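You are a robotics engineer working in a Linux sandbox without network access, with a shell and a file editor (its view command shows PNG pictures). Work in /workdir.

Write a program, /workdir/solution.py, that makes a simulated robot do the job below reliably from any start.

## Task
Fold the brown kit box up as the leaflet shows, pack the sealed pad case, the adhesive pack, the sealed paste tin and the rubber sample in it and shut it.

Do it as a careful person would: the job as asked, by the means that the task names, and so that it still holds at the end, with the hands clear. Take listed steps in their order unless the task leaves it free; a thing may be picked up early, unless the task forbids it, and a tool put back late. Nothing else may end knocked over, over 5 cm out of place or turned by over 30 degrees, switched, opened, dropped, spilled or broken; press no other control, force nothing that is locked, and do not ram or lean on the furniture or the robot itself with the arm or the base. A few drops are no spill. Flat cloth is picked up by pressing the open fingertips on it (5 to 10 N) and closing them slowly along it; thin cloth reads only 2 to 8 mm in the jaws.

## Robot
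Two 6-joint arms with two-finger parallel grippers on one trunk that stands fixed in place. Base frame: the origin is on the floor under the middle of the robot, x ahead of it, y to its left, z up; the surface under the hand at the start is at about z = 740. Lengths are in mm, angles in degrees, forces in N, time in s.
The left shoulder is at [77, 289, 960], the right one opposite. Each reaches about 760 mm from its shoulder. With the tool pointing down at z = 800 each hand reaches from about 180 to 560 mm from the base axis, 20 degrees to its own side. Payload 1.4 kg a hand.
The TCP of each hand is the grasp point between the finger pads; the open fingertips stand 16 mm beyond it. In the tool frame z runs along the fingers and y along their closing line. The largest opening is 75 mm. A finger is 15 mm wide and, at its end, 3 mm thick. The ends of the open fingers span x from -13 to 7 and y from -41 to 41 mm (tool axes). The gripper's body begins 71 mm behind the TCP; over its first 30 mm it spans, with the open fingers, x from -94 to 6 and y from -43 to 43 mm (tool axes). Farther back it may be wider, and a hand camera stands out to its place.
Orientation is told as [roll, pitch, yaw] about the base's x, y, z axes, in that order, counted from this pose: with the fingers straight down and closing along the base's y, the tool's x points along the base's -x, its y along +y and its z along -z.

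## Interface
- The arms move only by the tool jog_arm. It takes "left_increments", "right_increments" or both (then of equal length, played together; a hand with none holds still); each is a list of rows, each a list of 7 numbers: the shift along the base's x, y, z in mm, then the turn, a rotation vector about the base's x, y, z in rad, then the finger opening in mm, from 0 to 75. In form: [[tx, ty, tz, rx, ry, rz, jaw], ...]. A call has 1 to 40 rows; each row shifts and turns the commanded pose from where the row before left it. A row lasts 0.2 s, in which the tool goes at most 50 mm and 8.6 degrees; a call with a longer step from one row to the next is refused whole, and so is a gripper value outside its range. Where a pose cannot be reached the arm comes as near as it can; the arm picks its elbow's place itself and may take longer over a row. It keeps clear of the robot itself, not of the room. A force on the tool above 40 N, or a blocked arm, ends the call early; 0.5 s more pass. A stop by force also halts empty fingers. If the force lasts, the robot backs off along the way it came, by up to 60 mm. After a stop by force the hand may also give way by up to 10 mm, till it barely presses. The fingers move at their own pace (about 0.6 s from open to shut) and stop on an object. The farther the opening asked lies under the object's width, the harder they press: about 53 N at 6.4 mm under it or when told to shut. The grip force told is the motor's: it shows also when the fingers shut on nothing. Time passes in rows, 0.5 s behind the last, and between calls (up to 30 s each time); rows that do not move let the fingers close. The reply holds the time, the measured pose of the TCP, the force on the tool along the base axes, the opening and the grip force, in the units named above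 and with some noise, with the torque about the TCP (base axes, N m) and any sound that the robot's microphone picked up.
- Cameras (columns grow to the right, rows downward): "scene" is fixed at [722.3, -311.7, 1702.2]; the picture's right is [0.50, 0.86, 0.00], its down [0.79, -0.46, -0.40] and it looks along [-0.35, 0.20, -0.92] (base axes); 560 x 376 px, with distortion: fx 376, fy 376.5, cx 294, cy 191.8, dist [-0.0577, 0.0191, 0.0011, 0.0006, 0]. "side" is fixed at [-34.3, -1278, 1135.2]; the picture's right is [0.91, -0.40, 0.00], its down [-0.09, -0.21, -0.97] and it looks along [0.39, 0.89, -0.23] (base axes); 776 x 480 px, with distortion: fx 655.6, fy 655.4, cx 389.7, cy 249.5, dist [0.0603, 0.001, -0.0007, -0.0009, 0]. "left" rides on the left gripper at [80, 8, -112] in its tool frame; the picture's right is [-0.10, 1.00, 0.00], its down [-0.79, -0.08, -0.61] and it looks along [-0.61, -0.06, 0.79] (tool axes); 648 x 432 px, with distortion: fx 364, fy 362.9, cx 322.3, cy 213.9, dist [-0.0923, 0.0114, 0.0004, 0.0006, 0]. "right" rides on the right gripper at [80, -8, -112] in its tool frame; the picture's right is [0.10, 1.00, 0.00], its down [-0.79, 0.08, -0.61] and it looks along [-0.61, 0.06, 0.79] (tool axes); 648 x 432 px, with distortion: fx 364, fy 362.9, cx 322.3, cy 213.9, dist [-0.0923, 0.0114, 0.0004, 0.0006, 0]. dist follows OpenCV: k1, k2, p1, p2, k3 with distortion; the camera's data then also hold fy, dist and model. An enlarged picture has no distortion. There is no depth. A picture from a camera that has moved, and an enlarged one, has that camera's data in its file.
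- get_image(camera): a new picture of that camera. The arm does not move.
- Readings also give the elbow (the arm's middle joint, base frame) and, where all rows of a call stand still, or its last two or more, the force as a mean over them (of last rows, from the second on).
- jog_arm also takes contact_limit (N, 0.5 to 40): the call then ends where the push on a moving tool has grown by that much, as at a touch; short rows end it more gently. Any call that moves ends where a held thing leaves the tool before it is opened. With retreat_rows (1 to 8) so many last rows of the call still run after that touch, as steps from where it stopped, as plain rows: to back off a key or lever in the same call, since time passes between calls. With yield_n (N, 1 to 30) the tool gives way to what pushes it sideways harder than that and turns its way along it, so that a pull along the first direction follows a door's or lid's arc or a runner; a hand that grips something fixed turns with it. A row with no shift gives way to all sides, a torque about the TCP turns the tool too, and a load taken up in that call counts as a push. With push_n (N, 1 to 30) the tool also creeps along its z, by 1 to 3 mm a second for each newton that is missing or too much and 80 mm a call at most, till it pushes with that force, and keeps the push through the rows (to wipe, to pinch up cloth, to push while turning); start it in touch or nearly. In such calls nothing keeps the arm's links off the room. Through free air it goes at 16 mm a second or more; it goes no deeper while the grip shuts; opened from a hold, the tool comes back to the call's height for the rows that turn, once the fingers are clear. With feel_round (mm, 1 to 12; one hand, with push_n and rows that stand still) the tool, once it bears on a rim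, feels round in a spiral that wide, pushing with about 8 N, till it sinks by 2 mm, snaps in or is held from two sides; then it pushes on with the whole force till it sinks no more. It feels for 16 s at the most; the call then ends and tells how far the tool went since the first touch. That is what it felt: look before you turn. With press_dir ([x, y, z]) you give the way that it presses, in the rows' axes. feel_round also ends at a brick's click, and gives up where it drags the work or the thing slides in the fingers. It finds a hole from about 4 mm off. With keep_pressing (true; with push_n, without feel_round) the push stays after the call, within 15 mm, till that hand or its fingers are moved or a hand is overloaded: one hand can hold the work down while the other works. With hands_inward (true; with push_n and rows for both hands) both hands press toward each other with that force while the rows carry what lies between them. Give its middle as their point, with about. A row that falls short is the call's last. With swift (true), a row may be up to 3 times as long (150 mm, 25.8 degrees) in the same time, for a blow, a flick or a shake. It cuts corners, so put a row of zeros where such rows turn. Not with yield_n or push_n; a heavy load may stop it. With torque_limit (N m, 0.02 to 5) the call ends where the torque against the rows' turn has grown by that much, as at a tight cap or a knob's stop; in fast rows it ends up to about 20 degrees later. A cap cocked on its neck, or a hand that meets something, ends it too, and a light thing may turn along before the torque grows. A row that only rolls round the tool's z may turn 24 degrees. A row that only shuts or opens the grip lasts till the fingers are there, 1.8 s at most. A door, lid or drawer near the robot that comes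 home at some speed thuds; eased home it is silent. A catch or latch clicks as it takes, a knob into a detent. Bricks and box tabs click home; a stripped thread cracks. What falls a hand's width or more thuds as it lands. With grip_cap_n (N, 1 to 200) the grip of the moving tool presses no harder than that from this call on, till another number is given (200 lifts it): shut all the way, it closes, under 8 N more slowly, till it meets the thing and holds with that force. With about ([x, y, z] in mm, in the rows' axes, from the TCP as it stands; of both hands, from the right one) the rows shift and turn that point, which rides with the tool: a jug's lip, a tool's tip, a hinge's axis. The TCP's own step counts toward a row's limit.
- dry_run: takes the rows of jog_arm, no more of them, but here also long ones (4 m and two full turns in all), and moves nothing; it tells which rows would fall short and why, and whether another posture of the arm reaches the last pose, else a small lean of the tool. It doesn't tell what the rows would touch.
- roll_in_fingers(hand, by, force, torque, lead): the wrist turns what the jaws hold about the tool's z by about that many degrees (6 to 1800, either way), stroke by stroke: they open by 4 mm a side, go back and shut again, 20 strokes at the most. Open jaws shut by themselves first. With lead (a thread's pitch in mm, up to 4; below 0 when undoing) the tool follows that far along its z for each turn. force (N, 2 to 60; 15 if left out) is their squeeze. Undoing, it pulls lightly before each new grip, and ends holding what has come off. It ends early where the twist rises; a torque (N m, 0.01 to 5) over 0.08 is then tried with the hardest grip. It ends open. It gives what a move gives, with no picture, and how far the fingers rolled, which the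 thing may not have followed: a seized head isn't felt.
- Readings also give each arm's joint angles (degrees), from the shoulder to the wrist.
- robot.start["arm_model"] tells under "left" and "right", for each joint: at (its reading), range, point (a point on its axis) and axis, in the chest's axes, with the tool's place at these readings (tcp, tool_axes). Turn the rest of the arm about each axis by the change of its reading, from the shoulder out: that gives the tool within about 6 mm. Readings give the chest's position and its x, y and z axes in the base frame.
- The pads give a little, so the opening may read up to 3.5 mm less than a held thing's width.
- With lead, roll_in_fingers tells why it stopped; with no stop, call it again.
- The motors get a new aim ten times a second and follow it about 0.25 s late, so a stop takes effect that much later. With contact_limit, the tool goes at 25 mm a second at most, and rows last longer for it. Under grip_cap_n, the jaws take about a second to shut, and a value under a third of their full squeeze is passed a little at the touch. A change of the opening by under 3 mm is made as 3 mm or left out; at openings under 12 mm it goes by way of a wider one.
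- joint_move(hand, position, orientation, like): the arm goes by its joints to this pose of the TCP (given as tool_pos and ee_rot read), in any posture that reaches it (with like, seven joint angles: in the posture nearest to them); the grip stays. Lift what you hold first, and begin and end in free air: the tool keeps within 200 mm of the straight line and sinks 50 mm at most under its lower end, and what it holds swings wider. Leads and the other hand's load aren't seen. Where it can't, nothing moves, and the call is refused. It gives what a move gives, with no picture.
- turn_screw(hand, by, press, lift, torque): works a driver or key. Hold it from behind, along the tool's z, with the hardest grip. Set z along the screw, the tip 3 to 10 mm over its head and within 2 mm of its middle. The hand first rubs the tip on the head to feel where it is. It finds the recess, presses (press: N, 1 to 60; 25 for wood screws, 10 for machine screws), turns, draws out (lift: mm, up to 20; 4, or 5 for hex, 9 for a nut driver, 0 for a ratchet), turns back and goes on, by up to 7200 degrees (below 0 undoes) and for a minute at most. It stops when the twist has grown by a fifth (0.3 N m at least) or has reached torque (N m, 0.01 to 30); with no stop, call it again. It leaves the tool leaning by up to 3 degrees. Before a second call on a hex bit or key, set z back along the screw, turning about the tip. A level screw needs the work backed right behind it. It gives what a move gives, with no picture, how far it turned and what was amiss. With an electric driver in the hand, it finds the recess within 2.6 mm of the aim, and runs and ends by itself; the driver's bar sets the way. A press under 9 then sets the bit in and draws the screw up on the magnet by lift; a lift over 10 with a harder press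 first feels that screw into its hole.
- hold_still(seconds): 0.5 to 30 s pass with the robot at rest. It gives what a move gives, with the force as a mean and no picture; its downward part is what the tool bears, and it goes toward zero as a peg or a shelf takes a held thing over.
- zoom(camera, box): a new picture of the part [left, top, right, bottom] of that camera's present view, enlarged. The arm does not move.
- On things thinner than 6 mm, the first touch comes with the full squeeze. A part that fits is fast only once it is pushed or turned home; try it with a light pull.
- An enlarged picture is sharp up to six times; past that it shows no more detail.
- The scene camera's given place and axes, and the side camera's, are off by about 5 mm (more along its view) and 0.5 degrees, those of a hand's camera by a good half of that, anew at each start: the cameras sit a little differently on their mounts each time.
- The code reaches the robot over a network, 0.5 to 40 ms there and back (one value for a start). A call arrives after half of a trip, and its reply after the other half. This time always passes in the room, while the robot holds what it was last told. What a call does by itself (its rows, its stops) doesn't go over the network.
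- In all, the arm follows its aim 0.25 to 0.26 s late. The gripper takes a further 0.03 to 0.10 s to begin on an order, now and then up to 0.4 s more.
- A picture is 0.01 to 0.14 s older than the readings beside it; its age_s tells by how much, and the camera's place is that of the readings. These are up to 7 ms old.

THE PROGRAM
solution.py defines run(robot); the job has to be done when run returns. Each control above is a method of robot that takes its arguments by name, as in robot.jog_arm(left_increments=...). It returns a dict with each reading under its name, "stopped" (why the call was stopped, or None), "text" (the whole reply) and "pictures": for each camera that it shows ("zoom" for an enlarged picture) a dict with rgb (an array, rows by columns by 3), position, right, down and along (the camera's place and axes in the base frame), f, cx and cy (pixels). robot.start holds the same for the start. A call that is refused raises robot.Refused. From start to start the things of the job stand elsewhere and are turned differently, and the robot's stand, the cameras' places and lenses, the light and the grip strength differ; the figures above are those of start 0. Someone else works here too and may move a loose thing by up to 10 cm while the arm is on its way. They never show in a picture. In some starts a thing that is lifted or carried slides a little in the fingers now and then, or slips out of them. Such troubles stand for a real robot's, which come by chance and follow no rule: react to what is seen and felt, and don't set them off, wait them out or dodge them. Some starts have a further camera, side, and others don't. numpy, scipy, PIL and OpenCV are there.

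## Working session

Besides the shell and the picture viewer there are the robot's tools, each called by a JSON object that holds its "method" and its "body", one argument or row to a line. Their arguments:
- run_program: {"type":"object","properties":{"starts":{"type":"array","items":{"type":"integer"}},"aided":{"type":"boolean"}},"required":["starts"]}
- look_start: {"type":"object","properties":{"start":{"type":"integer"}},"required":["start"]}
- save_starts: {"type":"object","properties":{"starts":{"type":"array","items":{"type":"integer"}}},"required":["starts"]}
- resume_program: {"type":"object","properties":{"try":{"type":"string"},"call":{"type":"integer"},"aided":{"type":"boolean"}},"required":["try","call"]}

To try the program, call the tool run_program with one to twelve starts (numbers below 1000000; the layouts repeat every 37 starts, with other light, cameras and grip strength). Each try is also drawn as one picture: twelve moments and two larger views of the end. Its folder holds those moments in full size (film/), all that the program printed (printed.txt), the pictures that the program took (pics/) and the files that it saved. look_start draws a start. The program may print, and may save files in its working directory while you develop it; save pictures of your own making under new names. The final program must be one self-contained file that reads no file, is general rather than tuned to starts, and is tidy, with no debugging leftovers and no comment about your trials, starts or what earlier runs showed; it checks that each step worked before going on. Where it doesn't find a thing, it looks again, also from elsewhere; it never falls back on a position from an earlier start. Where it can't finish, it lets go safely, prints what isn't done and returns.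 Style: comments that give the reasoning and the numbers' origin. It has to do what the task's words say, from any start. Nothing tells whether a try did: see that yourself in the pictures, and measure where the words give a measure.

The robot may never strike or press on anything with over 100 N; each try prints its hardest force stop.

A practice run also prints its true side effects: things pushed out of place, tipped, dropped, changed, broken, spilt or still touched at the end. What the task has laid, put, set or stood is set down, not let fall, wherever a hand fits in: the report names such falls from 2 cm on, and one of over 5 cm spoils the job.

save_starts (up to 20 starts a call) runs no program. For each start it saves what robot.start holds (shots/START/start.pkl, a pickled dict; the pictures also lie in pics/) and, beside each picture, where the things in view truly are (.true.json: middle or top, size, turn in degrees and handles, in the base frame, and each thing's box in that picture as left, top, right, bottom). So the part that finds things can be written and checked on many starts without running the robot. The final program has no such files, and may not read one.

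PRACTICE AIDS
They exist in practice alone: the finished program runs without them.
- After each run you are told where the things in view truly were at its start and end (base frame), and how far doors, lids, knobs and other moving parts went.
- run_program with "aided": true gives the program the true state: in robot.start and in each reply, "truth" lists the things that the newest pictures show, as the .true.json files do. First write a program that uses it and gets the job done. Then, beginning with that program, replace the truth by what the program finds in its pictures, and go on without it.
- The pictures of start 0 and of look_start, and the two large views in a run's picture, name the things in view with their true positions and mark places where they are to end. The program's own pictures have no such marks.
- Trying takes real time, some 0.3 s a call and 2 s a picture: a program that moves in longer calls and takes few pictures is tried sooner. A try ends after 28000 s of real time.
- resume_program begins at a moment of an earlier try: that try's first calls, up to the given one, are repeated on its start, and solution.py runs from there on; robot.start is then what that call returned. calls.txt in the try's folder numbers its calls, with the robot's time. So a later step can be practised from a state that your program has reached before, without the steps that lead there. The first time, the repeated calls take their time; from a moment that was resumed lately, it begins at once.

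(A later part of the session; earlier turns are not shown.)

```bash
cd /workdir; cat src/4a_see.py src/4b_things.py
```

```text
# ---------------------------------------------------------------- seeing the box

# A hand camera's place (from the tip) and axes in the tool frame, from the task's figures.
MOUNT = {'left': (np.array([80, 8, -128.]), turn(np.degrees([-.4964, -.5474, 1.6015]))),
         'right': (np.array([80, -8, -128.]), turn(np.degrees([-.5333, -.4837, 1.4155])))}
CARD_TAN = .42    # card is this much redder than the grey bench, as log(R/B), under any colour cast


class Picture:
    """A picture without its distortion. `links` are the arm's angles if the camera rides on one."""

    def __init__(self, camera, data):
        self.camera, self.links = camera, None
        self.position = np.array(data['position'], float)
        self.axes = Rotation.from_matrix(np.stack([data['right'], data['down'], data['along']], 1)).as_matrix()
        self.f, self.centre = .94 * data['f'], np.array([data['cx'], data['cy']])
        lens, ideal = (np.array([[fx, 0, data['cx']], [0, fy, data['cy']], [0, 0, 1.]])
                       for fx, fy in ((data['f'], data.get('fy', data['f'])), (self.f, self.f)))
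        height, width = data['rgb'].shape[:2]
        x, y = cv2.initUndistortRectifyMap(lens, np.array(data.get('dist', [0.] * 5), float), None, ideal,
                                           (width, height), cv2.CV_32FC1)
        rgb = cv2.remap(data['rgb'].astype(np.float32), x, y, cv2.INTER_LINEAR, borderMode=cv2.BORDER_REPLICATE)
        self.logs = np.log(cv2.GaussianBlur(rgb, (0, 0), .8) + 12)
        self.tan, self.light = self.logs[..., 0] - self.logs[..., 2], self.logs.mean(-1)
        self.free = ((x > 1) & (y > 1) & (x < width - 2) & (y < height - 2)).astype(np.float32)

    def pixels(self, points, eye, axes):
        seen = (points - eye) @ axes
        return (self.f * seen[..., :2] / np.maximum(seen[..., 2:], 1) + self.centre).clip(-9e3, 9e3).astype(np.float32)

    def hide(self, balls, radii, eye, axes):
        """Blanks out what these balls cover."""
        depth = (balls - eye) @ axes[:, 2]
        for pixel, radius, z, reach in zip(self.pixels(balls, eye, axes), radii, depth, norm(balls - eye)):
            if z > radius + 12 and reach < 1.7 * z:
                cv2.circle(self.free, tuple(int(c) for c in pixel), int(self.f * radius * reach / z ** 2), 0, -1)


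def sample(image, pixels):
    return cv2.remap(image, pixels[..., 0], pixels[..., 1], cv2.INTER_LINEAR)


def make_marks():
    """Points every 6 mm along the panels' outlines: their panel, place and outward normal when flat."""
    marks = []
    for index, panel in enumerate(PANELS.values()):
        for a, b in zip(panel.outline, np.roll(panel.outline, -1, 0)):
            count = int(norm(b - a) / 6)
            normal = np.array([b[1] - a[1], a[0] - b[0]]) / norm(b - a)
            marks += [(index, *(a + (b - a) * (i + .5) / count), 0, *normal, 0) for i in range(count)]
    marks = np.array(marks)
    return marks[:, 0].astype(int), marks[:, 1:4], marks[:, 4:]


def carries(hinge, name):
    return name is not None and (name == hinge or carries(hinge, PANELS[name].parent))


MARK_PANEL, MARK_PLACE, MARK_NORMAL = make_marks()
CARRIES = np.array([[carries(hinge, name) for hinge in HINGES] for name in PANELS])
Edges = namedtuple('Edges', 'panel point across wide outline slope')


def visible_edges(box, eye):
    """The card's edges as seen from `eye`. `across` leads off the panel in the picture. An `outline` edge
    has the bench behind it, a `wide` one more than a slit of it; the others have more card behind them.
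    `slope` is the shift along `across` for a shift or turn of the camera and a turn of each crease."""
    R, t = (np.array(part) for part in zip(*box.frames().values()))
    k, flat_eye = MARK_PANEL, np.einsum('pi,pij->pj', eye - t, R)
    upper = (flat_eye[k, 2] > CARD / 2) != (dot(flat_eye[k] - MARK_PLACE, MARK_NORMAL) > 0)
    flat = MARK_PLACE + CARD * upper[:, None] * UP
    across = cross(cross(UP, MARK_NORMAL), flat - flat_eye[k])
    across *= (np.sign(dot(across, 4 * MARK_NORMAL + (upper[:, None] - .5) * CARD * UP)) / norm(across))[:, None]
    ray, across = np.einsum('nij,nj->ni', R[k], flat - flat_eye[k]), np.einsum('nij,nj->ni', R[k], across)

    # How far behind the edge the line of sight meets each other panel: at the edge and 2.5 and 7 mm beside it.
    rays = ray + np.array([0, 2.5, 7])[:, None, None] * across
    behind = np.full((len(R), 3, len(k)), np.inf)
    for j, (normal, offset) in enumerate(BOUNDS.values()):
        way = rays @ R[j]
        reach = (CARD / 2 - flat_eye[j, 2]) / (way[..., 2] + 1e-9)
        met = ((flat_eye[j, :2] + reach[..., None] * way[..., :2]) @ normal.T < offset).all(-1) & (reach > 0) & (k != j)
        behind[j] = np.where(met, (reach - 1) * norm(ray), np.inf)
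    at, near, far = behind.min(0)
    angled = np.abs(dot(R[k, :, 2], R[behind[:, 1].argmin(0), :, 2])) < cos(30)
    keep = (at > -4) & (near > -6) & ((near > 12) | angled)

    k, ray, across = k[keep], ray[keep], across[keep]
    parents = [list(PANELS).index(PANELS[name].parent) for name in HINGES]
    pivots = np.array([R[j] @ PANELS[name].pivot + t[j] for j, name in zip(parents, HINGES)])
    axes = np.array([R[j] @ PANELS[name].axis for j, name in zip(parents, HINGES)])
    folding = (cross(eye + ray, across) @ axes.T - across @ cross(axes, pivots).T) * CARRIES[k]
    slope = np.c_[-across, np.radians(-cross(ray, across)), np.radians(folding)]
    return Edges(k, eye + ray, across, np.isinf(np.minimum(near, far))[keep], np.isinf(near)[keep], slope)


def edge_noise(pixel_mm, wide, outline):
    """Where card lies behind card, either side of the 3 mm cut face may be taken for the edge."""
    return .5 * pixel_mm + np.where(wide, .4, np.where(outline, .9, 1.5))


Fit = namedtuple('Fit', 'score change information share found sought')
GOOD_FIT = .6    # the share of the outline that has to be found


def fit_edges(picture, eye, axes, angles, spread, change):
    """Moves the camera (relative to the box) and the creases until the model's edges lie on the picture's.
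    `spread` is the covariance of that change. The search across each edge narrows step by step."""
    prior, steps, search = np.linalg.inv(spread), np.linspace(-1, 1, 33), spread
    for shrink in .6 * .3 ** np.arange(6):
        here, turned = eye + change[:3], turn(change[3:6]) @ axes
        edges = visible_edges(Box([0, 0, 0], dict(zip(HINGES, angles + change[6:]))), here)
        pixel_mm = (edges.point - here) @ turned[:, 2] / picture.f
        doubt = np.sqrt(dot(edges.slope @ search, edges.slope))
        reach = np.minimum(2 * doubt + 2 + 1.5 * pixel_mm, 45)
        use = (sample(picture.free, picture.pixels(edges.point[None], here, turned))[0] > .99) & (pixel_mm > .05)
        use &= edges.wide | (reach < np.where(edges.outline, 4, 14))
        if use.sum() < 15:
            return Fit(-np.inf, change, 0 * prior, 0., *np.zeros((2, len(PANELS))))
        panel, point, across, wide, outline, slope = (part[use] for part in edges)
        pixel_mm, doubt, reach = pixel_mm[use], doubt[use], reach[use]
        offsets, half = reach[:, None] * steps, np.maximum(1.5 * pixel_mm, reach / 16)[:, None]
        on, off = (picture.pixels(point[:, None] + (offsets + s * half)[..., None] * across[:, None], here, turned)
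                   for s in (-1, 1))
        # Card against the bench shows in the colour, card against card only in the brightness.
        strength = np.where(outline[:, None], (sample(picture.tan, on) - sample(picture.tan, off)) / .3,
                            np.abs(sample(picture.light, on) - sample(picture.light, off)) / .14)
        strength *= np.minimum(sample(picture.free, on), sample(picture.free, off)) > .99
        best = (np.sqrt(strength.clip(0)) * (1 - .25 * steps ** 2)).argmax(1)
        rows = np.arange(len(best))
        offset, clear = offsets[rows, best], strength[rows, best] > .3
        noise = edge_noise(pixel_mm, wide, outline)
        move = np.zeros(len(change))
        for scale in (.7, .4, .25, .15):
            miss = (offset - slope @ move) / np.maximum(1.5 * noise, scale * doubt)
            weight = clear / (1 + miss ** 2) ** 2 / (noise ** 2 + (.1 * doubt) ** 2) / 6    # neighbours err alike
            information = slope.T @ (slope * weight[:, None])
            move = np.linalg.solve(information + prior, slope.T @ (weight * offset) - prior @ change)
        change = change + move
        search = np.linalg.inv(information + prior) + .3 * shrink * spread
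    found = clear & (np.abs(offset - slope @ move) < 1.8 * noise)
    score = ((found - .5) * np.where(wide, 1, .5)).sum() - change @ prior @ change / 2
    counts = (np.bincount(panel, which, len(PANELS)) for which in (found, np.ones(len(panel))))
    return Fit(score, change, information, found[wide].sum() / max(wide.sum(), 20), *counts)


def in_sight(points):
    """Which points (in a hand camera's axes) it sees. The open fingers fill the lower part of the
    picture, but for a strip between them."""
    x, y = np.abs(points[:, 0]) / np.maximum(points[:, 2], 1), points[:, 1] / np.maximum(points[:, 2], 1)
    return (x < .85) & (y > -.55) & ((y < -.17 + .7 * np.maximum(x - .35, 0)) | ((x < .17) & (y < .2)))


class Belief:
    """One Kalman filter for both arms' calibration, the scene camera's, the box's place and its creases."""

    PART = {'left': np.arange(18), 'right': np.arange(18, 36), 'scene': np.arange(36, 42),
            'pose': np.arange(42, 45), 'angles': np.arange(45, 45 + len(HINGES))}
    NOISE = np.r_[np.full(3, .7), np.full(3, .12), np.full(len(HINGES), .2)]    # what no calibration explains

    def __init__(self):
        spread = np.r_[CAL_SPREAD, CAL_SPREAD, 6, 6, 6, .5, .5, .5, np.zeros(3 + len(HINGES))]
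        self.x, self.P = np.zeros(len(spread)), np.diag(spread ** 2)
        self.x[self.PART['pose']] = 420, -160, 0    # only the middle of the first search
        self.random = np.random.default_rng(0)
        self.loose = np.ones(len(HINGES), bool)

    def box(self):
        return Box(self.x[self.PART['pose']], dict(zip(HINGES, self.x[self.PART['angles']])))

    def doubt(self, name):
        return np.sqrt(np.diag(self.P)[self.PART['angles']][HINGES.index(name)])

    def loosen(self, part, spread):
        self.P[self.PART[part], self.PART[part]] += np.square(spread)

    def moved(self, mm, pose=None):
        """The box was handled, and may lie that far from where it was or from `pose`."""
        self.loosen('pose', [mm, mm, mm / 3])
        if pose is not None:
            self.x[self.PART['pose']] = pose

    def folded(self, name, angle, spread):
        i = self.PART['angles'][HINGES.index(name)]
        self.P[i], self.P[:, i] = 0, 0
        self.x[i], self.P[i, i] = angle, spread ** 2

    def locked(self, *names):
        """These creases are held square by the tabs from now on."""
        for name in names:
            self.folded(name, 89.5, .2)
            self.loose[HINGES.index(name)] = False

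    def camera(self, picture, x=None):
        cal = (self.x if x is None else x)[self.PART[picture.camera]]
        if picture.links is None:
            return picture.position + cal[:3], turn(cal[3:]) @ picture.axes
        p, R = true_pose(picture.camera, picture.links, cal)
        place, axes = MOUNT[picture.camera]
        return p + R @ (place + cal[6:9]), R @ turn(cal[9:12]) @ axes

    def update(self, picture, tries=6):
        """Fits the box in a picture from several first guesses. A poor fit changes nothing."""
        def relative(x):
            (eye, axes), box = self.camera(picture, x), Box(x[self.PART['pose']])
            return box.local(eye) + TABLE * UP, box.axes.T @ axes

        eye, axes = relative(self.x)

        def change_for(x):
            p, R = relative(x)
            return np.r_[p - eye, turn_of(R @ axes.T), (x - self.x)[self.PART['angles']]]

        def linear(x):
            H, at = np.zeros((len(self.NOISE), len(x))), change_for(x)
            H[6:, self.PART['angles']] = np.eye(len(HINGES))
            for i in np.r_[self.PART[picture.camera], self.PART['pose']]:
                H[:, i] = (change_for(x + .01 * np.eye(len(x))[i]) - at) / .01
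            spread = H @ self.P @ H.T + np.diag(self.NOISE ** 2)
            return at, H, spread, self.P @ H.T @ np.linalg.inv(spread)

        if picture.links is not None:
            self.loosen(picture.camera, .025 * CAL_SPREAD)    # the errors change with the posture
        at, H, spread, gain = linear(self.x)
        draws = self.random.multivariate_normal(at, spread, 4 * tries) * 1.2
        fits = []
        for draw in np.r_[[at], np.stack([draws, -draws], 1).reshape(-1, len(at))]:
            fits.append(fit_edges(picture, eye, axes, self.x[self.PART['angles']], spread, draw))
            fit = max(fits, key=lambda one: one.score)
            if len(fits) >= tries and fit.share > .75:
                break
        if fit.share < GOOD_FIT:
            return fit
        x = self.x + gain @ fit.change
        at, H, spread, gain = linear(x)
        self.x = self.x + gain @ (fit.change - at + H @ (x - self.x))
        self.P = self.P - gain @ (spread - np.linalg.inv(np.linalg.inv(spread) + fit.information)) @ gain.T
        self.P = (self.P + self.P.T) / 2
        return fit

    def doubt_after(self, hand, key):
        """How unsure (mm and degrees) the box's place and creases would still be after a look from there."""
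        eye, axes = key.p + key.R @ MOUNT[hand][0], key.R @ MOUNT[hand][1]
        edges = visible_edges(self.box(), eye)
        free, z = in_sight((edges.point - eye) @ axes), (edges.point - eye) @ axes[:, 2]
        if (free & edges.wide).sum() < 35:
            return np.inf
        weight = free * np.where(edges.wide, 1, .3) / edge_noise(z / 340, edges.wide, edges.outline) ** 2 / 6
        place, _, yaw = np.diag(self.P)[self.PART['pose']]
        prior = np.r_[place + 4, place + 4, 4, .1, .1, yaw + .1, np.diag(self.P)[self.PART['angles']] + .04]
        after = np.diag(np.linalg.inv(np.diag(1 / prior) + edges.slope.T @ (edges.slope * weight[:, None])))
        return np.sqrt(after[:2].sum() / 2 + after[6:].sum())

    def search(self, pictures, reach, swing):
        """Tries the box everywhere within `reach` mm and `swing` degrees: card is wanted just inside its
        outline and none just outside."""
        box, views = self.box(), []
        for picture in pictures:
            eye, axes = self.camera(picture)
            edges = visible_edges(box, eye)
            point, across = edges.point[edges.wide][::4], edges.across[edges.wide][::4]
            points = box.local(np.concatenate([point - 14 * across, point - 35 * across, point + 14 * across]))
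            bright = (picture.light > np.log(80)) & (picture.free > 0)
            grey = np.percentile(picture.tan[bright], 25) if bright.any() else 0.
            card = np.abs(picture.tan - grey - CARD_TAN) < .2
            evidence = cv2.GaussianBlur((2. * card - 1).astype(np.float32) * picture.free, (0, 0), picture.f / 90)
            views.append((picture, eye, axes, evidence, points, np.repeat([.5, .5, -1], len(point))))
        pose = box.pose
        for mm, degrees, count in ((reach, swing, 29), (24, 6, 9)):
            line = np.linspace(-mm, mm, count)
            places = np.array([(pose[0] + x, pose[1] + y, TABLE) for x in line for y in line])
            yaws = pose[2] + np.linspace(-degrees, degrees, count)
            scores = np.array([sum(sample(evidence, picture.pixels(places[:, None] + points @ turn(yaw * UP).T, eye, axes))
                                   @ signs for picture, eye, axes, evidence, points, signs in views) for yaw in yaws])
            i, j = np.unravel_index(scores.argmax(), scores.shape)
            pose = np.array([*places[j, :2], yaws[i]])
        self.moved(14, pose)


# ---------------------------------------------------------------- seeing the things and the bench

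# Sizes as measured in pictures. A hue is the direction of (log R/G, log G/B) from the bench's grey,
# and `tint` about half its length; the card lies at 45 degrees, between the tin and the pack.
Kind = namedtuple('Kind', 'size round hue leeway tint')
KINDS = {'pad case': Kind((62, 46, 18), False, 223, 25, .13), 'adhesive pack': Kind((75, 32, 20), False, 82, 20, .3),
         'paste tin': Kind((46, 46, 19), True, 2, 20, .22), 'rubber sample': Kind((40, 40, 18), True, 145, 25, .19)}
COMPASS = np.stack([cos(np.arange(0, 360, 15)), sin(np.arange(0, 360, 15))], 1)


class Thing:
    def __init__(self, name, pose, foot=TABLE):
        self.name, self.pose, self.size = name, np.array(pose, float), np.array(KINDS[name].size, float)
        self.middle = np.array([*pose[:2], foot + self.size[2] / 2])
        self.axes = turn(pose[2] * UP)

    def rim(self, level=0.):
        """Points round its side: at the top for level 1, at the foot for -1."""
        rim = COMPASS if KINDS[self.name].round else COMPASS / np.abs(COMPASS).max(1, keepdims=True)
        return self.middle + np.c_[rim, np.full(len(rim), level)] * self.size / 2 @ self.axes.T

    def distance(self, points):
        local = (points - self.middle) @ self.axes
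        out = np.abs(local) - self.size / 2
        if KINDS[self.name].round:
            out = np.stack([norm(local[..., :2]) - self.size[0] / 2, out[..., 2]], -1)
        return norm(np.maximum(out, 0)) + np.minimum(out.max(-1), 0)


def patches(picture, name):
    """The outlines of the patches that have this thing's colour."""
    kind, colour = KINDS[name], -np.diff(picture.logs)
    grey = (norm(colour) < .15) & (picture.light > np.log(60)) & (picture.free > 0)
    colour = colour - (np.median(colour[grey], 0) if grey.any() else 0)
    like = (np.abs(wrap(atan(colour[..., 1], colour[..., 0]) - kind.hue)) < kind.leeway) & (norm(colour) > kind.tint)
    like = cv2.morphologyEx((like & (picture.free > 0)).astype(np.uint8), cv2.MORPH_CLOSE, np.ones((5, 5)))
    outlines = cv2.findContours(like, cv2.RETR_EXTERNAL, cv2.CHAIN_APPROX_SIMPLE)[0]
    return [outline[:, 0].astype(float) for outline in outlines if cv2.contourArea(outline) > 25]


def on_level(picture, pixel, eye, axes, z):
    ray = axes @ [*((pixel - picture.centre) / picture.f), 1]
    return eye + ray * (z - eye[2]) / min(ray[2], -.05)


def find_thing(picture, eye, axes, name, foot=TABLE):
    """Fits the thing's shape to each patch by how far both reach in 24 directions. Other things of its
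    colour, and the thing itself when it is partly hidden, don't fit."""
    best = 1, None
    for outline in patches(picture, name):
        reach = (outline @ COMPASS.T).max(0) + .5
        middle = on_level(picture, (outline.min(0) + outline.max(0)) / 2, eye, axes, foot + 10)
        pixel_mm = (middle - eye) @ axes[:, 2] / picture.f
        if not 30 < np.ptp(outline, axis=0).max() * pixel_mm < 120 or np.abs(middle[:2] - [430, 0]).max() > 480:
            continue

        def misses(pose):
            thing = Thing(name, pose, foot)
            seen = (np.r_[thing.rim(1), thing.rim(-1)] - eye) @ axes
            miss = ((picture.f * seen[:, :2] / seen[:, 2:] + picture.centre) @ COMPASS.T).max(0) - reach
            return miss - np.clip(miss.mean(), -1, 1)    # blur swells or shrinks a patch by a pixel

        for yaw in [0] if KINDS[name].round else [0, 45, 90, 135]:
            fit = least_squares(misses, [*middle[:2], yaw], diff_step=1e-4, max_nfev=15)
            miss = np.sqrt(np.mean(fit.fun ** 2)) / (.8 + 1 / pixel_mm)
            if miss < best[0]:
                best = miss, Thing(name, fit.x, foot)
    return best[1]


def find_step(views, box, image, xs, ys):
    """The steps in `image` along lines across the bench, as the median over each line, where neither
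    card nor arms cover it."""
    points = np.stack(np.broadcast_arrays(xs[:, None], ys, TABLE), -1)
    bare = np.min(list(box.distances(points).values()), 0) > 12
    steps = []
    for picture, eye, axes in views:
        before, behind = (picture.pixels(points + dx * EX, eye, axes) for dx in (-5, 5))
        seen = bare & (np.minimum(sample(picture.free, before), sample(picture.free, behind)) > .99)
        steps.append(np.where(seen, sample(image(picture), behind) - sample(image(picture), before), np.nan))
    steps = [line[~np.isnan(line)] for line in np.concatenate(steps, 1)]
    return np.array([np.median(line) if len(line) > 10 else 0. for line in steps])


def find_bench(views, box):
    """The bench's edge shows as a step in brightness, and the leaflet's foot, 347 mm behind it, as one
    in colour. Both run across in front of the robot."""
    x, y = box.pose[:2]
    xs = np.arange(x - 215, x - 90, 2)
    edge = np.abs(find_step(views, box, lambda picture: picture.light, xs, np.arange(y - 330, y + 300, 6)))
    foot = find_step(views, box, lambda picture: picture.tan, xs + 347, np.arange(y - 130, y + 130, 4))
    edge = xs[(np.sqrt(edge) + 2 * np.sqrt(foot.clip(0))).argmax()]
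    return Bench(edge, edge + 347, y - 350, y + 230)
```

```bash
cd /workdir; cat src/5_ctl.py
```

```text
# ---------------------------------------------------------------- driving the arms

class Arm:
    """Aims the joints beyond their goal by just what friction and the wanted force take away."""

    def __init__(self, hand, reply):
        self.hand = hand
        self.cal = np.zeros(18)
        self.jaw = 75.
        self.read(reply)
        self.restart()
        self.adrift = False

    def read(self, reply):
        self.R = Rotation.from_euler('xyz', reply[self.hand + '_ee_rot'], degrees=True).as_matrix() @ DOWN
        self.p = np.array(reply[self.hand + '_tool_pos']) + self.R @ TIP
        self.q = ik(self.hand, self.p, self.R)[0]
        self.gap = reply[self.hand + '_finger_gap']
        self.grip = reply[self.hand + '_grip_force']

    def restart(self):
        """After a stop the robot's command is where the hand stands, give or take a few mm."""
        self.sent, self.adrift = (self.p, self.R), True
        self.aim, self.goal, self.drag, self.wrench = self.q, self.q, np.zeros(6), np.zeros(6)

    def links(self):
        return self.q + sag(self.hand, self.q) + play(self.aim - self.q)

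    def pose(self):
        return true_pose(self.hand, self.links(), self.cal)

    def key(self):
        return Key(*true_pose(self.hand, self.goal + sag(self.hand, self.goal), self.cal), self.jaw, self.wrench)

    def placed(self, points):
        foot = shoulder(self.hand) - 40 * UP
        return foot + (points - foot) @ turn(self.cal[15:]).T + self.cal[12:15]

    def shape(self, *keys):
        """The arm's balls and the guard's, as it stands or at each of these keys."""
        q, aim, jaw = self.goal[None], self.aim[None], np.array([self.jaw])
        if keys:
            p, R, jaw, wrench = (np.array([key[i] for key in keys], float) for i in range(4))
            q = link_angles(self.hand, p, R, self.cal)[0]
            aim = q + give(self.hand, q + self.cal[:6], wrench)
        return self.placed(arm_balls(self.hand, q + self.cal[:6], jaw)[0]), guard_balls(*arm_balls(self.hand, aim, jaw))

    def rows_to(self, aim, jaw):
        p, R = fk(self.hand, aim)[:2]
        shift = (p - R @ TIP) - (self.sent[0] - self.sent[1] @ TIP)
        spin = turn_of(R @ self.sent[1].T)
        count = int(max(norm(shift) / 49, norm(spin) / 8.5)) + 1
        self.sent, self.aim, self.jaw = (p, R), aim, float(jaw)
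        return [[*(shift / count).tolist(), *np.radians(spin / count).tolist(), self.jaw]] * count

    def rows(self, links, jaws, wrenches):
        rows = []
        for q, extra, jaw in zip(links - sag(self.hand, links), give(self.hand, links + self.cal[:6], wrenches), jaws):
            self.drag = np.clip(self.drag + 8 * (q - self.goal), -DRAG_DOWN - LASH, DRAG_UP + LASH)
            self.goal = q
            rows += self.rows_to(q + self.drag + extra, jaw)
        self.wrench = wrenches[-1]
        return rows

    def force(self):
        """The force that the tip exerts, from the joints' lag; friction makes it unsure by some 3 N."""
        weight = 1 / np.array([.45, 1.8, 1.3, .14, .14, .14]) * STIFF
        per_newton = give(self.hand, np.tile(self.q, (3, 1)), np.eye(6)[:3])
        return np.linalg.lstsq((per_newton * weight).T, (self.aim - self.q) * weight, rcond=None)[0]


PARK = {'left': Key(np.array([270., 350, 930]), tool(0), 75), 'right': Key(np.array([230., -520, 950]), tool(-45), 75)}


class Rig:
    def __init__(self, robot):
        self.robot = robot
        self.reply = robot.start
        self.arms = {hand: Arm(hand, robot.start) for hand in HANDS}
        self.room = Room(self.arms)
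        self.belief = Belief()
        self.clicks = 0

    def take(self, reply):
        self.reply = reply
        for arm in self.arms.values():
            arm.read(reply)
        self.clicks += 'click' in (reply.get('heard') or '')

    def send(self, hand, rows, rest=0, others=(), **settings):
        """Plays the rows, and those of the other hand beside them."""
        plays = {hand: rows, OTHER[hand]: list(others)} if others else {hand: rows}
        count = max(len(rows), len(others)) + rest
        plays = {name: own + [[0.] * 6 + [self.arms[name].jaw]] * (count - len(own)) for name, own in plays.items()}
        for i in range(0, count, 40):
            self.take(self.robot.jog_arm(**{name + '_increments': own[i:i + 40] for name, own in plays.items()}, **settings))
            short = [f'{name}: {value}' for name, value in self.reply.items() if 'reach' in name]
            if self.reply['stopped'] or short:
                for name, own in plays.items():
                    self.arms[name].jaw = own[i:i + 40][-1][6]
                for name in HANDS if self.reply['stopped'] else plays:
                    self.arms[name].restart()
                raise Stopped(f"{hand} hand: {self.reply['stopped'] or short[0]}")

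    def move(self, hand, keys, step=12., rest=0, brace=0., **settings):
        """Straight through the keys, `step` mm a row. The other hand takes up the share `brace` of the level push."""
        arm, other = self.arms[hand], self.arms[OTHER[hand]]
        path = between([arm.key(), *keys], step, min(6., step / 2), 2 if brace else 4)
        links, others = link_angles(hand, path.p, path.R, arm.cal)[0], ()
        if brace:
            still = np.tile(link_angles(other.hand, *other.key()[:2], other.cal)[0], (len(links), 1))
            others = other.rows(still, [other.jaw] * len(links), -brace * path.wrench * [1, 1, 0, 0, 0, 0])
        self.send(hand, arm.rows(links, path.jaw, path.wrench), rest, others, **settings)

    def insist(self, hand, key, *pace, **settings):
        """Card that gives way between the fingers is reported as a lost load; the move then goes on."""
        for _ in range(3):
            try:
                return self.move(hand, [key], *pace, **settings)
            except Stopped as stop:
                if 'held thing' not in str(stop):
                    raise

    def wait(self, seconds):
        self.take(self.robot.hold_still(seconds=seconds))

    def settle(self, hand, tolerance=.8):
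        """Nudges the joints that friction has left short of their goal."""
        arm = self.arms[hand]
        for _ in range(4):
            if norm(arm.pose()[0] - arm.key().p) < tolerance:
                return
            lag = arm.aim - arm.q
            error = arm.goal - arm.q - play(lag)
            drag = np.where(error > 0, DRAG_UP, -DRAG_DOWN)
            # A joint that already pulls the right way needs only the rest added; any other has to
            # cross its friction first.
            aim = np.where(lag * np.sign(error) > .6 * np.abs(drag), arm.aim + error, arm.goal + .85 * drag)
            aim = np.where(np.abs(error) > .06, aim, arm.aim)
            arm.drag = aim - arm.goal
            self.send(hand, arm.rows_to(aim, arm.jaw), 1)

    def route(self, hand, key):
        """A way through free air: up as far as needed, across by the joints, and down."""
        arm, best = self.arms[hand], (-np.inf, None)
        ends = [arm.key(), key]
        first, last = arm.goal + sag(hand, arm.goal), link_angles(hand, key.p, key.R, arm.cal)[0]
        at_ends = [self.room.margin_of_joints(hand, q[None], q[None], Key(None, None, np.array([end.jaw])))
                   for q, end in zip((first, last), ends)]
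        ways = product((0, 50, 120, 220), (0, 50, 120, 220), (0, 70), (0, 70))
        for *lifts, inward, ahead in sorted(ways, key=sum):
            vias = []
            for end, lift in zip(ends, lifts):
                toward = (shoulder(hand) - end.p) * [1, 1, 0]
                p = end.p + lift * UP + (inward * toward / norm(toward) + ahead * EX) * min(lift / 120, 1)
                vias.append(link_angles(hand, p, end.R, arm.cal)[0].clip(Q_LOW + 6, Q_HIGH - 6) if lift else None)
            corners = [q for q in (first, *vias, last) if q is not None]
            links = []
            for a, b in zip(corners, corners[1:]):
                (p0, p1), (R0, R1) = fk(hand, np.array([a, b]))[:2]
                count = int(max(norm(p1 - p0) / 35, norm(turn_of(R1 @ R0.T)) / 7, np.abs(b - a).max() / 7)) + 1
                links += list(np.linspace(a, b, count + 1)[1:])
            links = np.array(links)
            jaws = np.interp(np.linspace(0, 1, len(links) + 1)[1:], [.3, .7], [arm.jaw, key.jaw])
            fine = np.concatenate([(links + np.r_[[first], links[:-1]]) / 2, links])
            margin = self.room.margin_of_joints(hand, fine, fine, Key(None, None, np.r_[jaws, jaws]), need=best[0])
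            # The hand cuts corners at this speed, so 20 mm is wanted, but no more than the ends have.
            if margin > best[0] + .5:
                best = margin, (links, jaws)
            if margin > min(20, min(at_ends) - 1):
                break
        return best[0] - min(at_ends[0], -1.5), best[1]

    def travel(self, hand, key, rest=0):
        arm = self.arms[hand]
        for _ in range(3):
            margin, (links, jaws) = self.route(hand, key)
            if margin < -3:
                self.escape(hand)
                continue
            try:
                self.send(hand, arm.rows(links, jaws, np.zeros((len(links), 6))), rest, grip_cap_n=200)
            except Stopped:
                if norm(arm.key().p - key.p) > 15:
                    continue
            if arm.adrift:    # only a move by the joints sets the command outright
                p, R = arm.sent
                self.take(self.robot.joint_move(hand=hand, position=(p - R @ TIP).tolist(), like=list(self.reply[hand + '_joint angles']),
                                                orientation=Rotation.from_matrix(R @ DOWN).as_euler('xyz', degrees=True).tolist()))
                arm.adrift = False
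            return
        raise Stopped(f'no free way for the {hand} hand')

    def park(self, hand):
        if norm(self.arms[hand].key().p - PARK[hand].p) > 30:
            self.travel(hand, PARK[hand])

    def escape(self, hand, jaw=75):
        """After a move that went wrong: opens and draws back, from wherever the hand stands. Fingers that
        are shut on nothing stay so."""
        jaw = 0 if self.arms[hand].gap < 1 else jaw
        for _ in range(3):
            p, R = self.arms[hand].key()[:2]
            try:
                self.move(hand, [Key(p, R, jaw)], rest=2, grip_cap_n=200)
                self.move(hand, [Key(p + (TABLE + 95 - p[2]).clip(10) * (UP - R[:, 2]) / (1 - R[2, 2]), R, jaw)])
                return
            except Stopped:
                continue

    @contextmanager
    def backing_off(self, *hands):
        """If a move ends early, these hands let go and draw back. The box may have slid; the caller looks next."""
        try:
            yield
        except Stopped as stop:
            print('Backing off.', stop)
            for hand in hands:
                self.escape(hand)
            self.belief.moved(15)

    def picture(self, camera, data=None):
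        """A new picture, with both arms blanked out of it."""
        picture = Picture(camera, data or self.robot.get_image(camera=camera)['pictures'][camera])
        if camera in HANDS:    # the camera's place tells where the arm has come to rest
            arm, (place, axes) = self.arms[camera], MOUNT[camera]
            arm.R = picture.axes @ axes.T
            arm.p = picture.position - arm.R @ place
            arm.q = ik(camera, arm.p, arm.R)[0]
            picture.links = arm.links()
        eye, axes = self.belief.camera(picture)
        for hand, arm in self.arms.items():
            balls = arm.placed(arm_balls(hand, (arm.links() + arm.cal[:6])[None], np.array([arm.gap]))[0][0])
            picture.hide(balls, RADII + (4 if hand == camera else 8), eye, axes)
        return picture

    def believe(self):
        self.room.box = self.belief.box()
        for hand, arm in self.arms.items():
            arm.cal = self.belief.x[Belief.PART[hand]]

    def glance(self, picture):
        """Learns what it can from a picture that may show little of the box."""
        self.belief.update(picture, 2)
        self.believe()

    def look(self, camera, picture=None):
        """Brings the belief up to date with a new picture. Returns the fit, or None if the box is not seen."""
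        picture = picture or self.picture(camera)
        belief, second = deepcopy(self.belief), deepcopy(self.belief)
        fit = belief.update(picture)
        astray = (fit.sought >= 8) & (fit.found < .55 * fit.sought)
        if astray.any() or fit.share < .7:    # an earlier fit may have been wrong, or a crease has crept
            second.moved(12)
            second.loosen('angles', 12. * CARRIES[astray].any(0) * second.loose * (second.x[Belief.PART['angles']] > 3))
            again = second.update(picture, 12)
            if again.share >= GOOD_FIT and again.score > fit.score + 3:
                belief, fit = second, again
        if fit.share < GOOD_FIT:    # someone may have moved the box
            pictures = [self.picture('scene'), picture]
            belief.search(pictures, 140, 42)
            fit = [belief.update(one) for one in pictures][-1]
        if fit.share < GOOD_FIT:
            return None
        self.belief = belief
        self.believe()
        return fit
```

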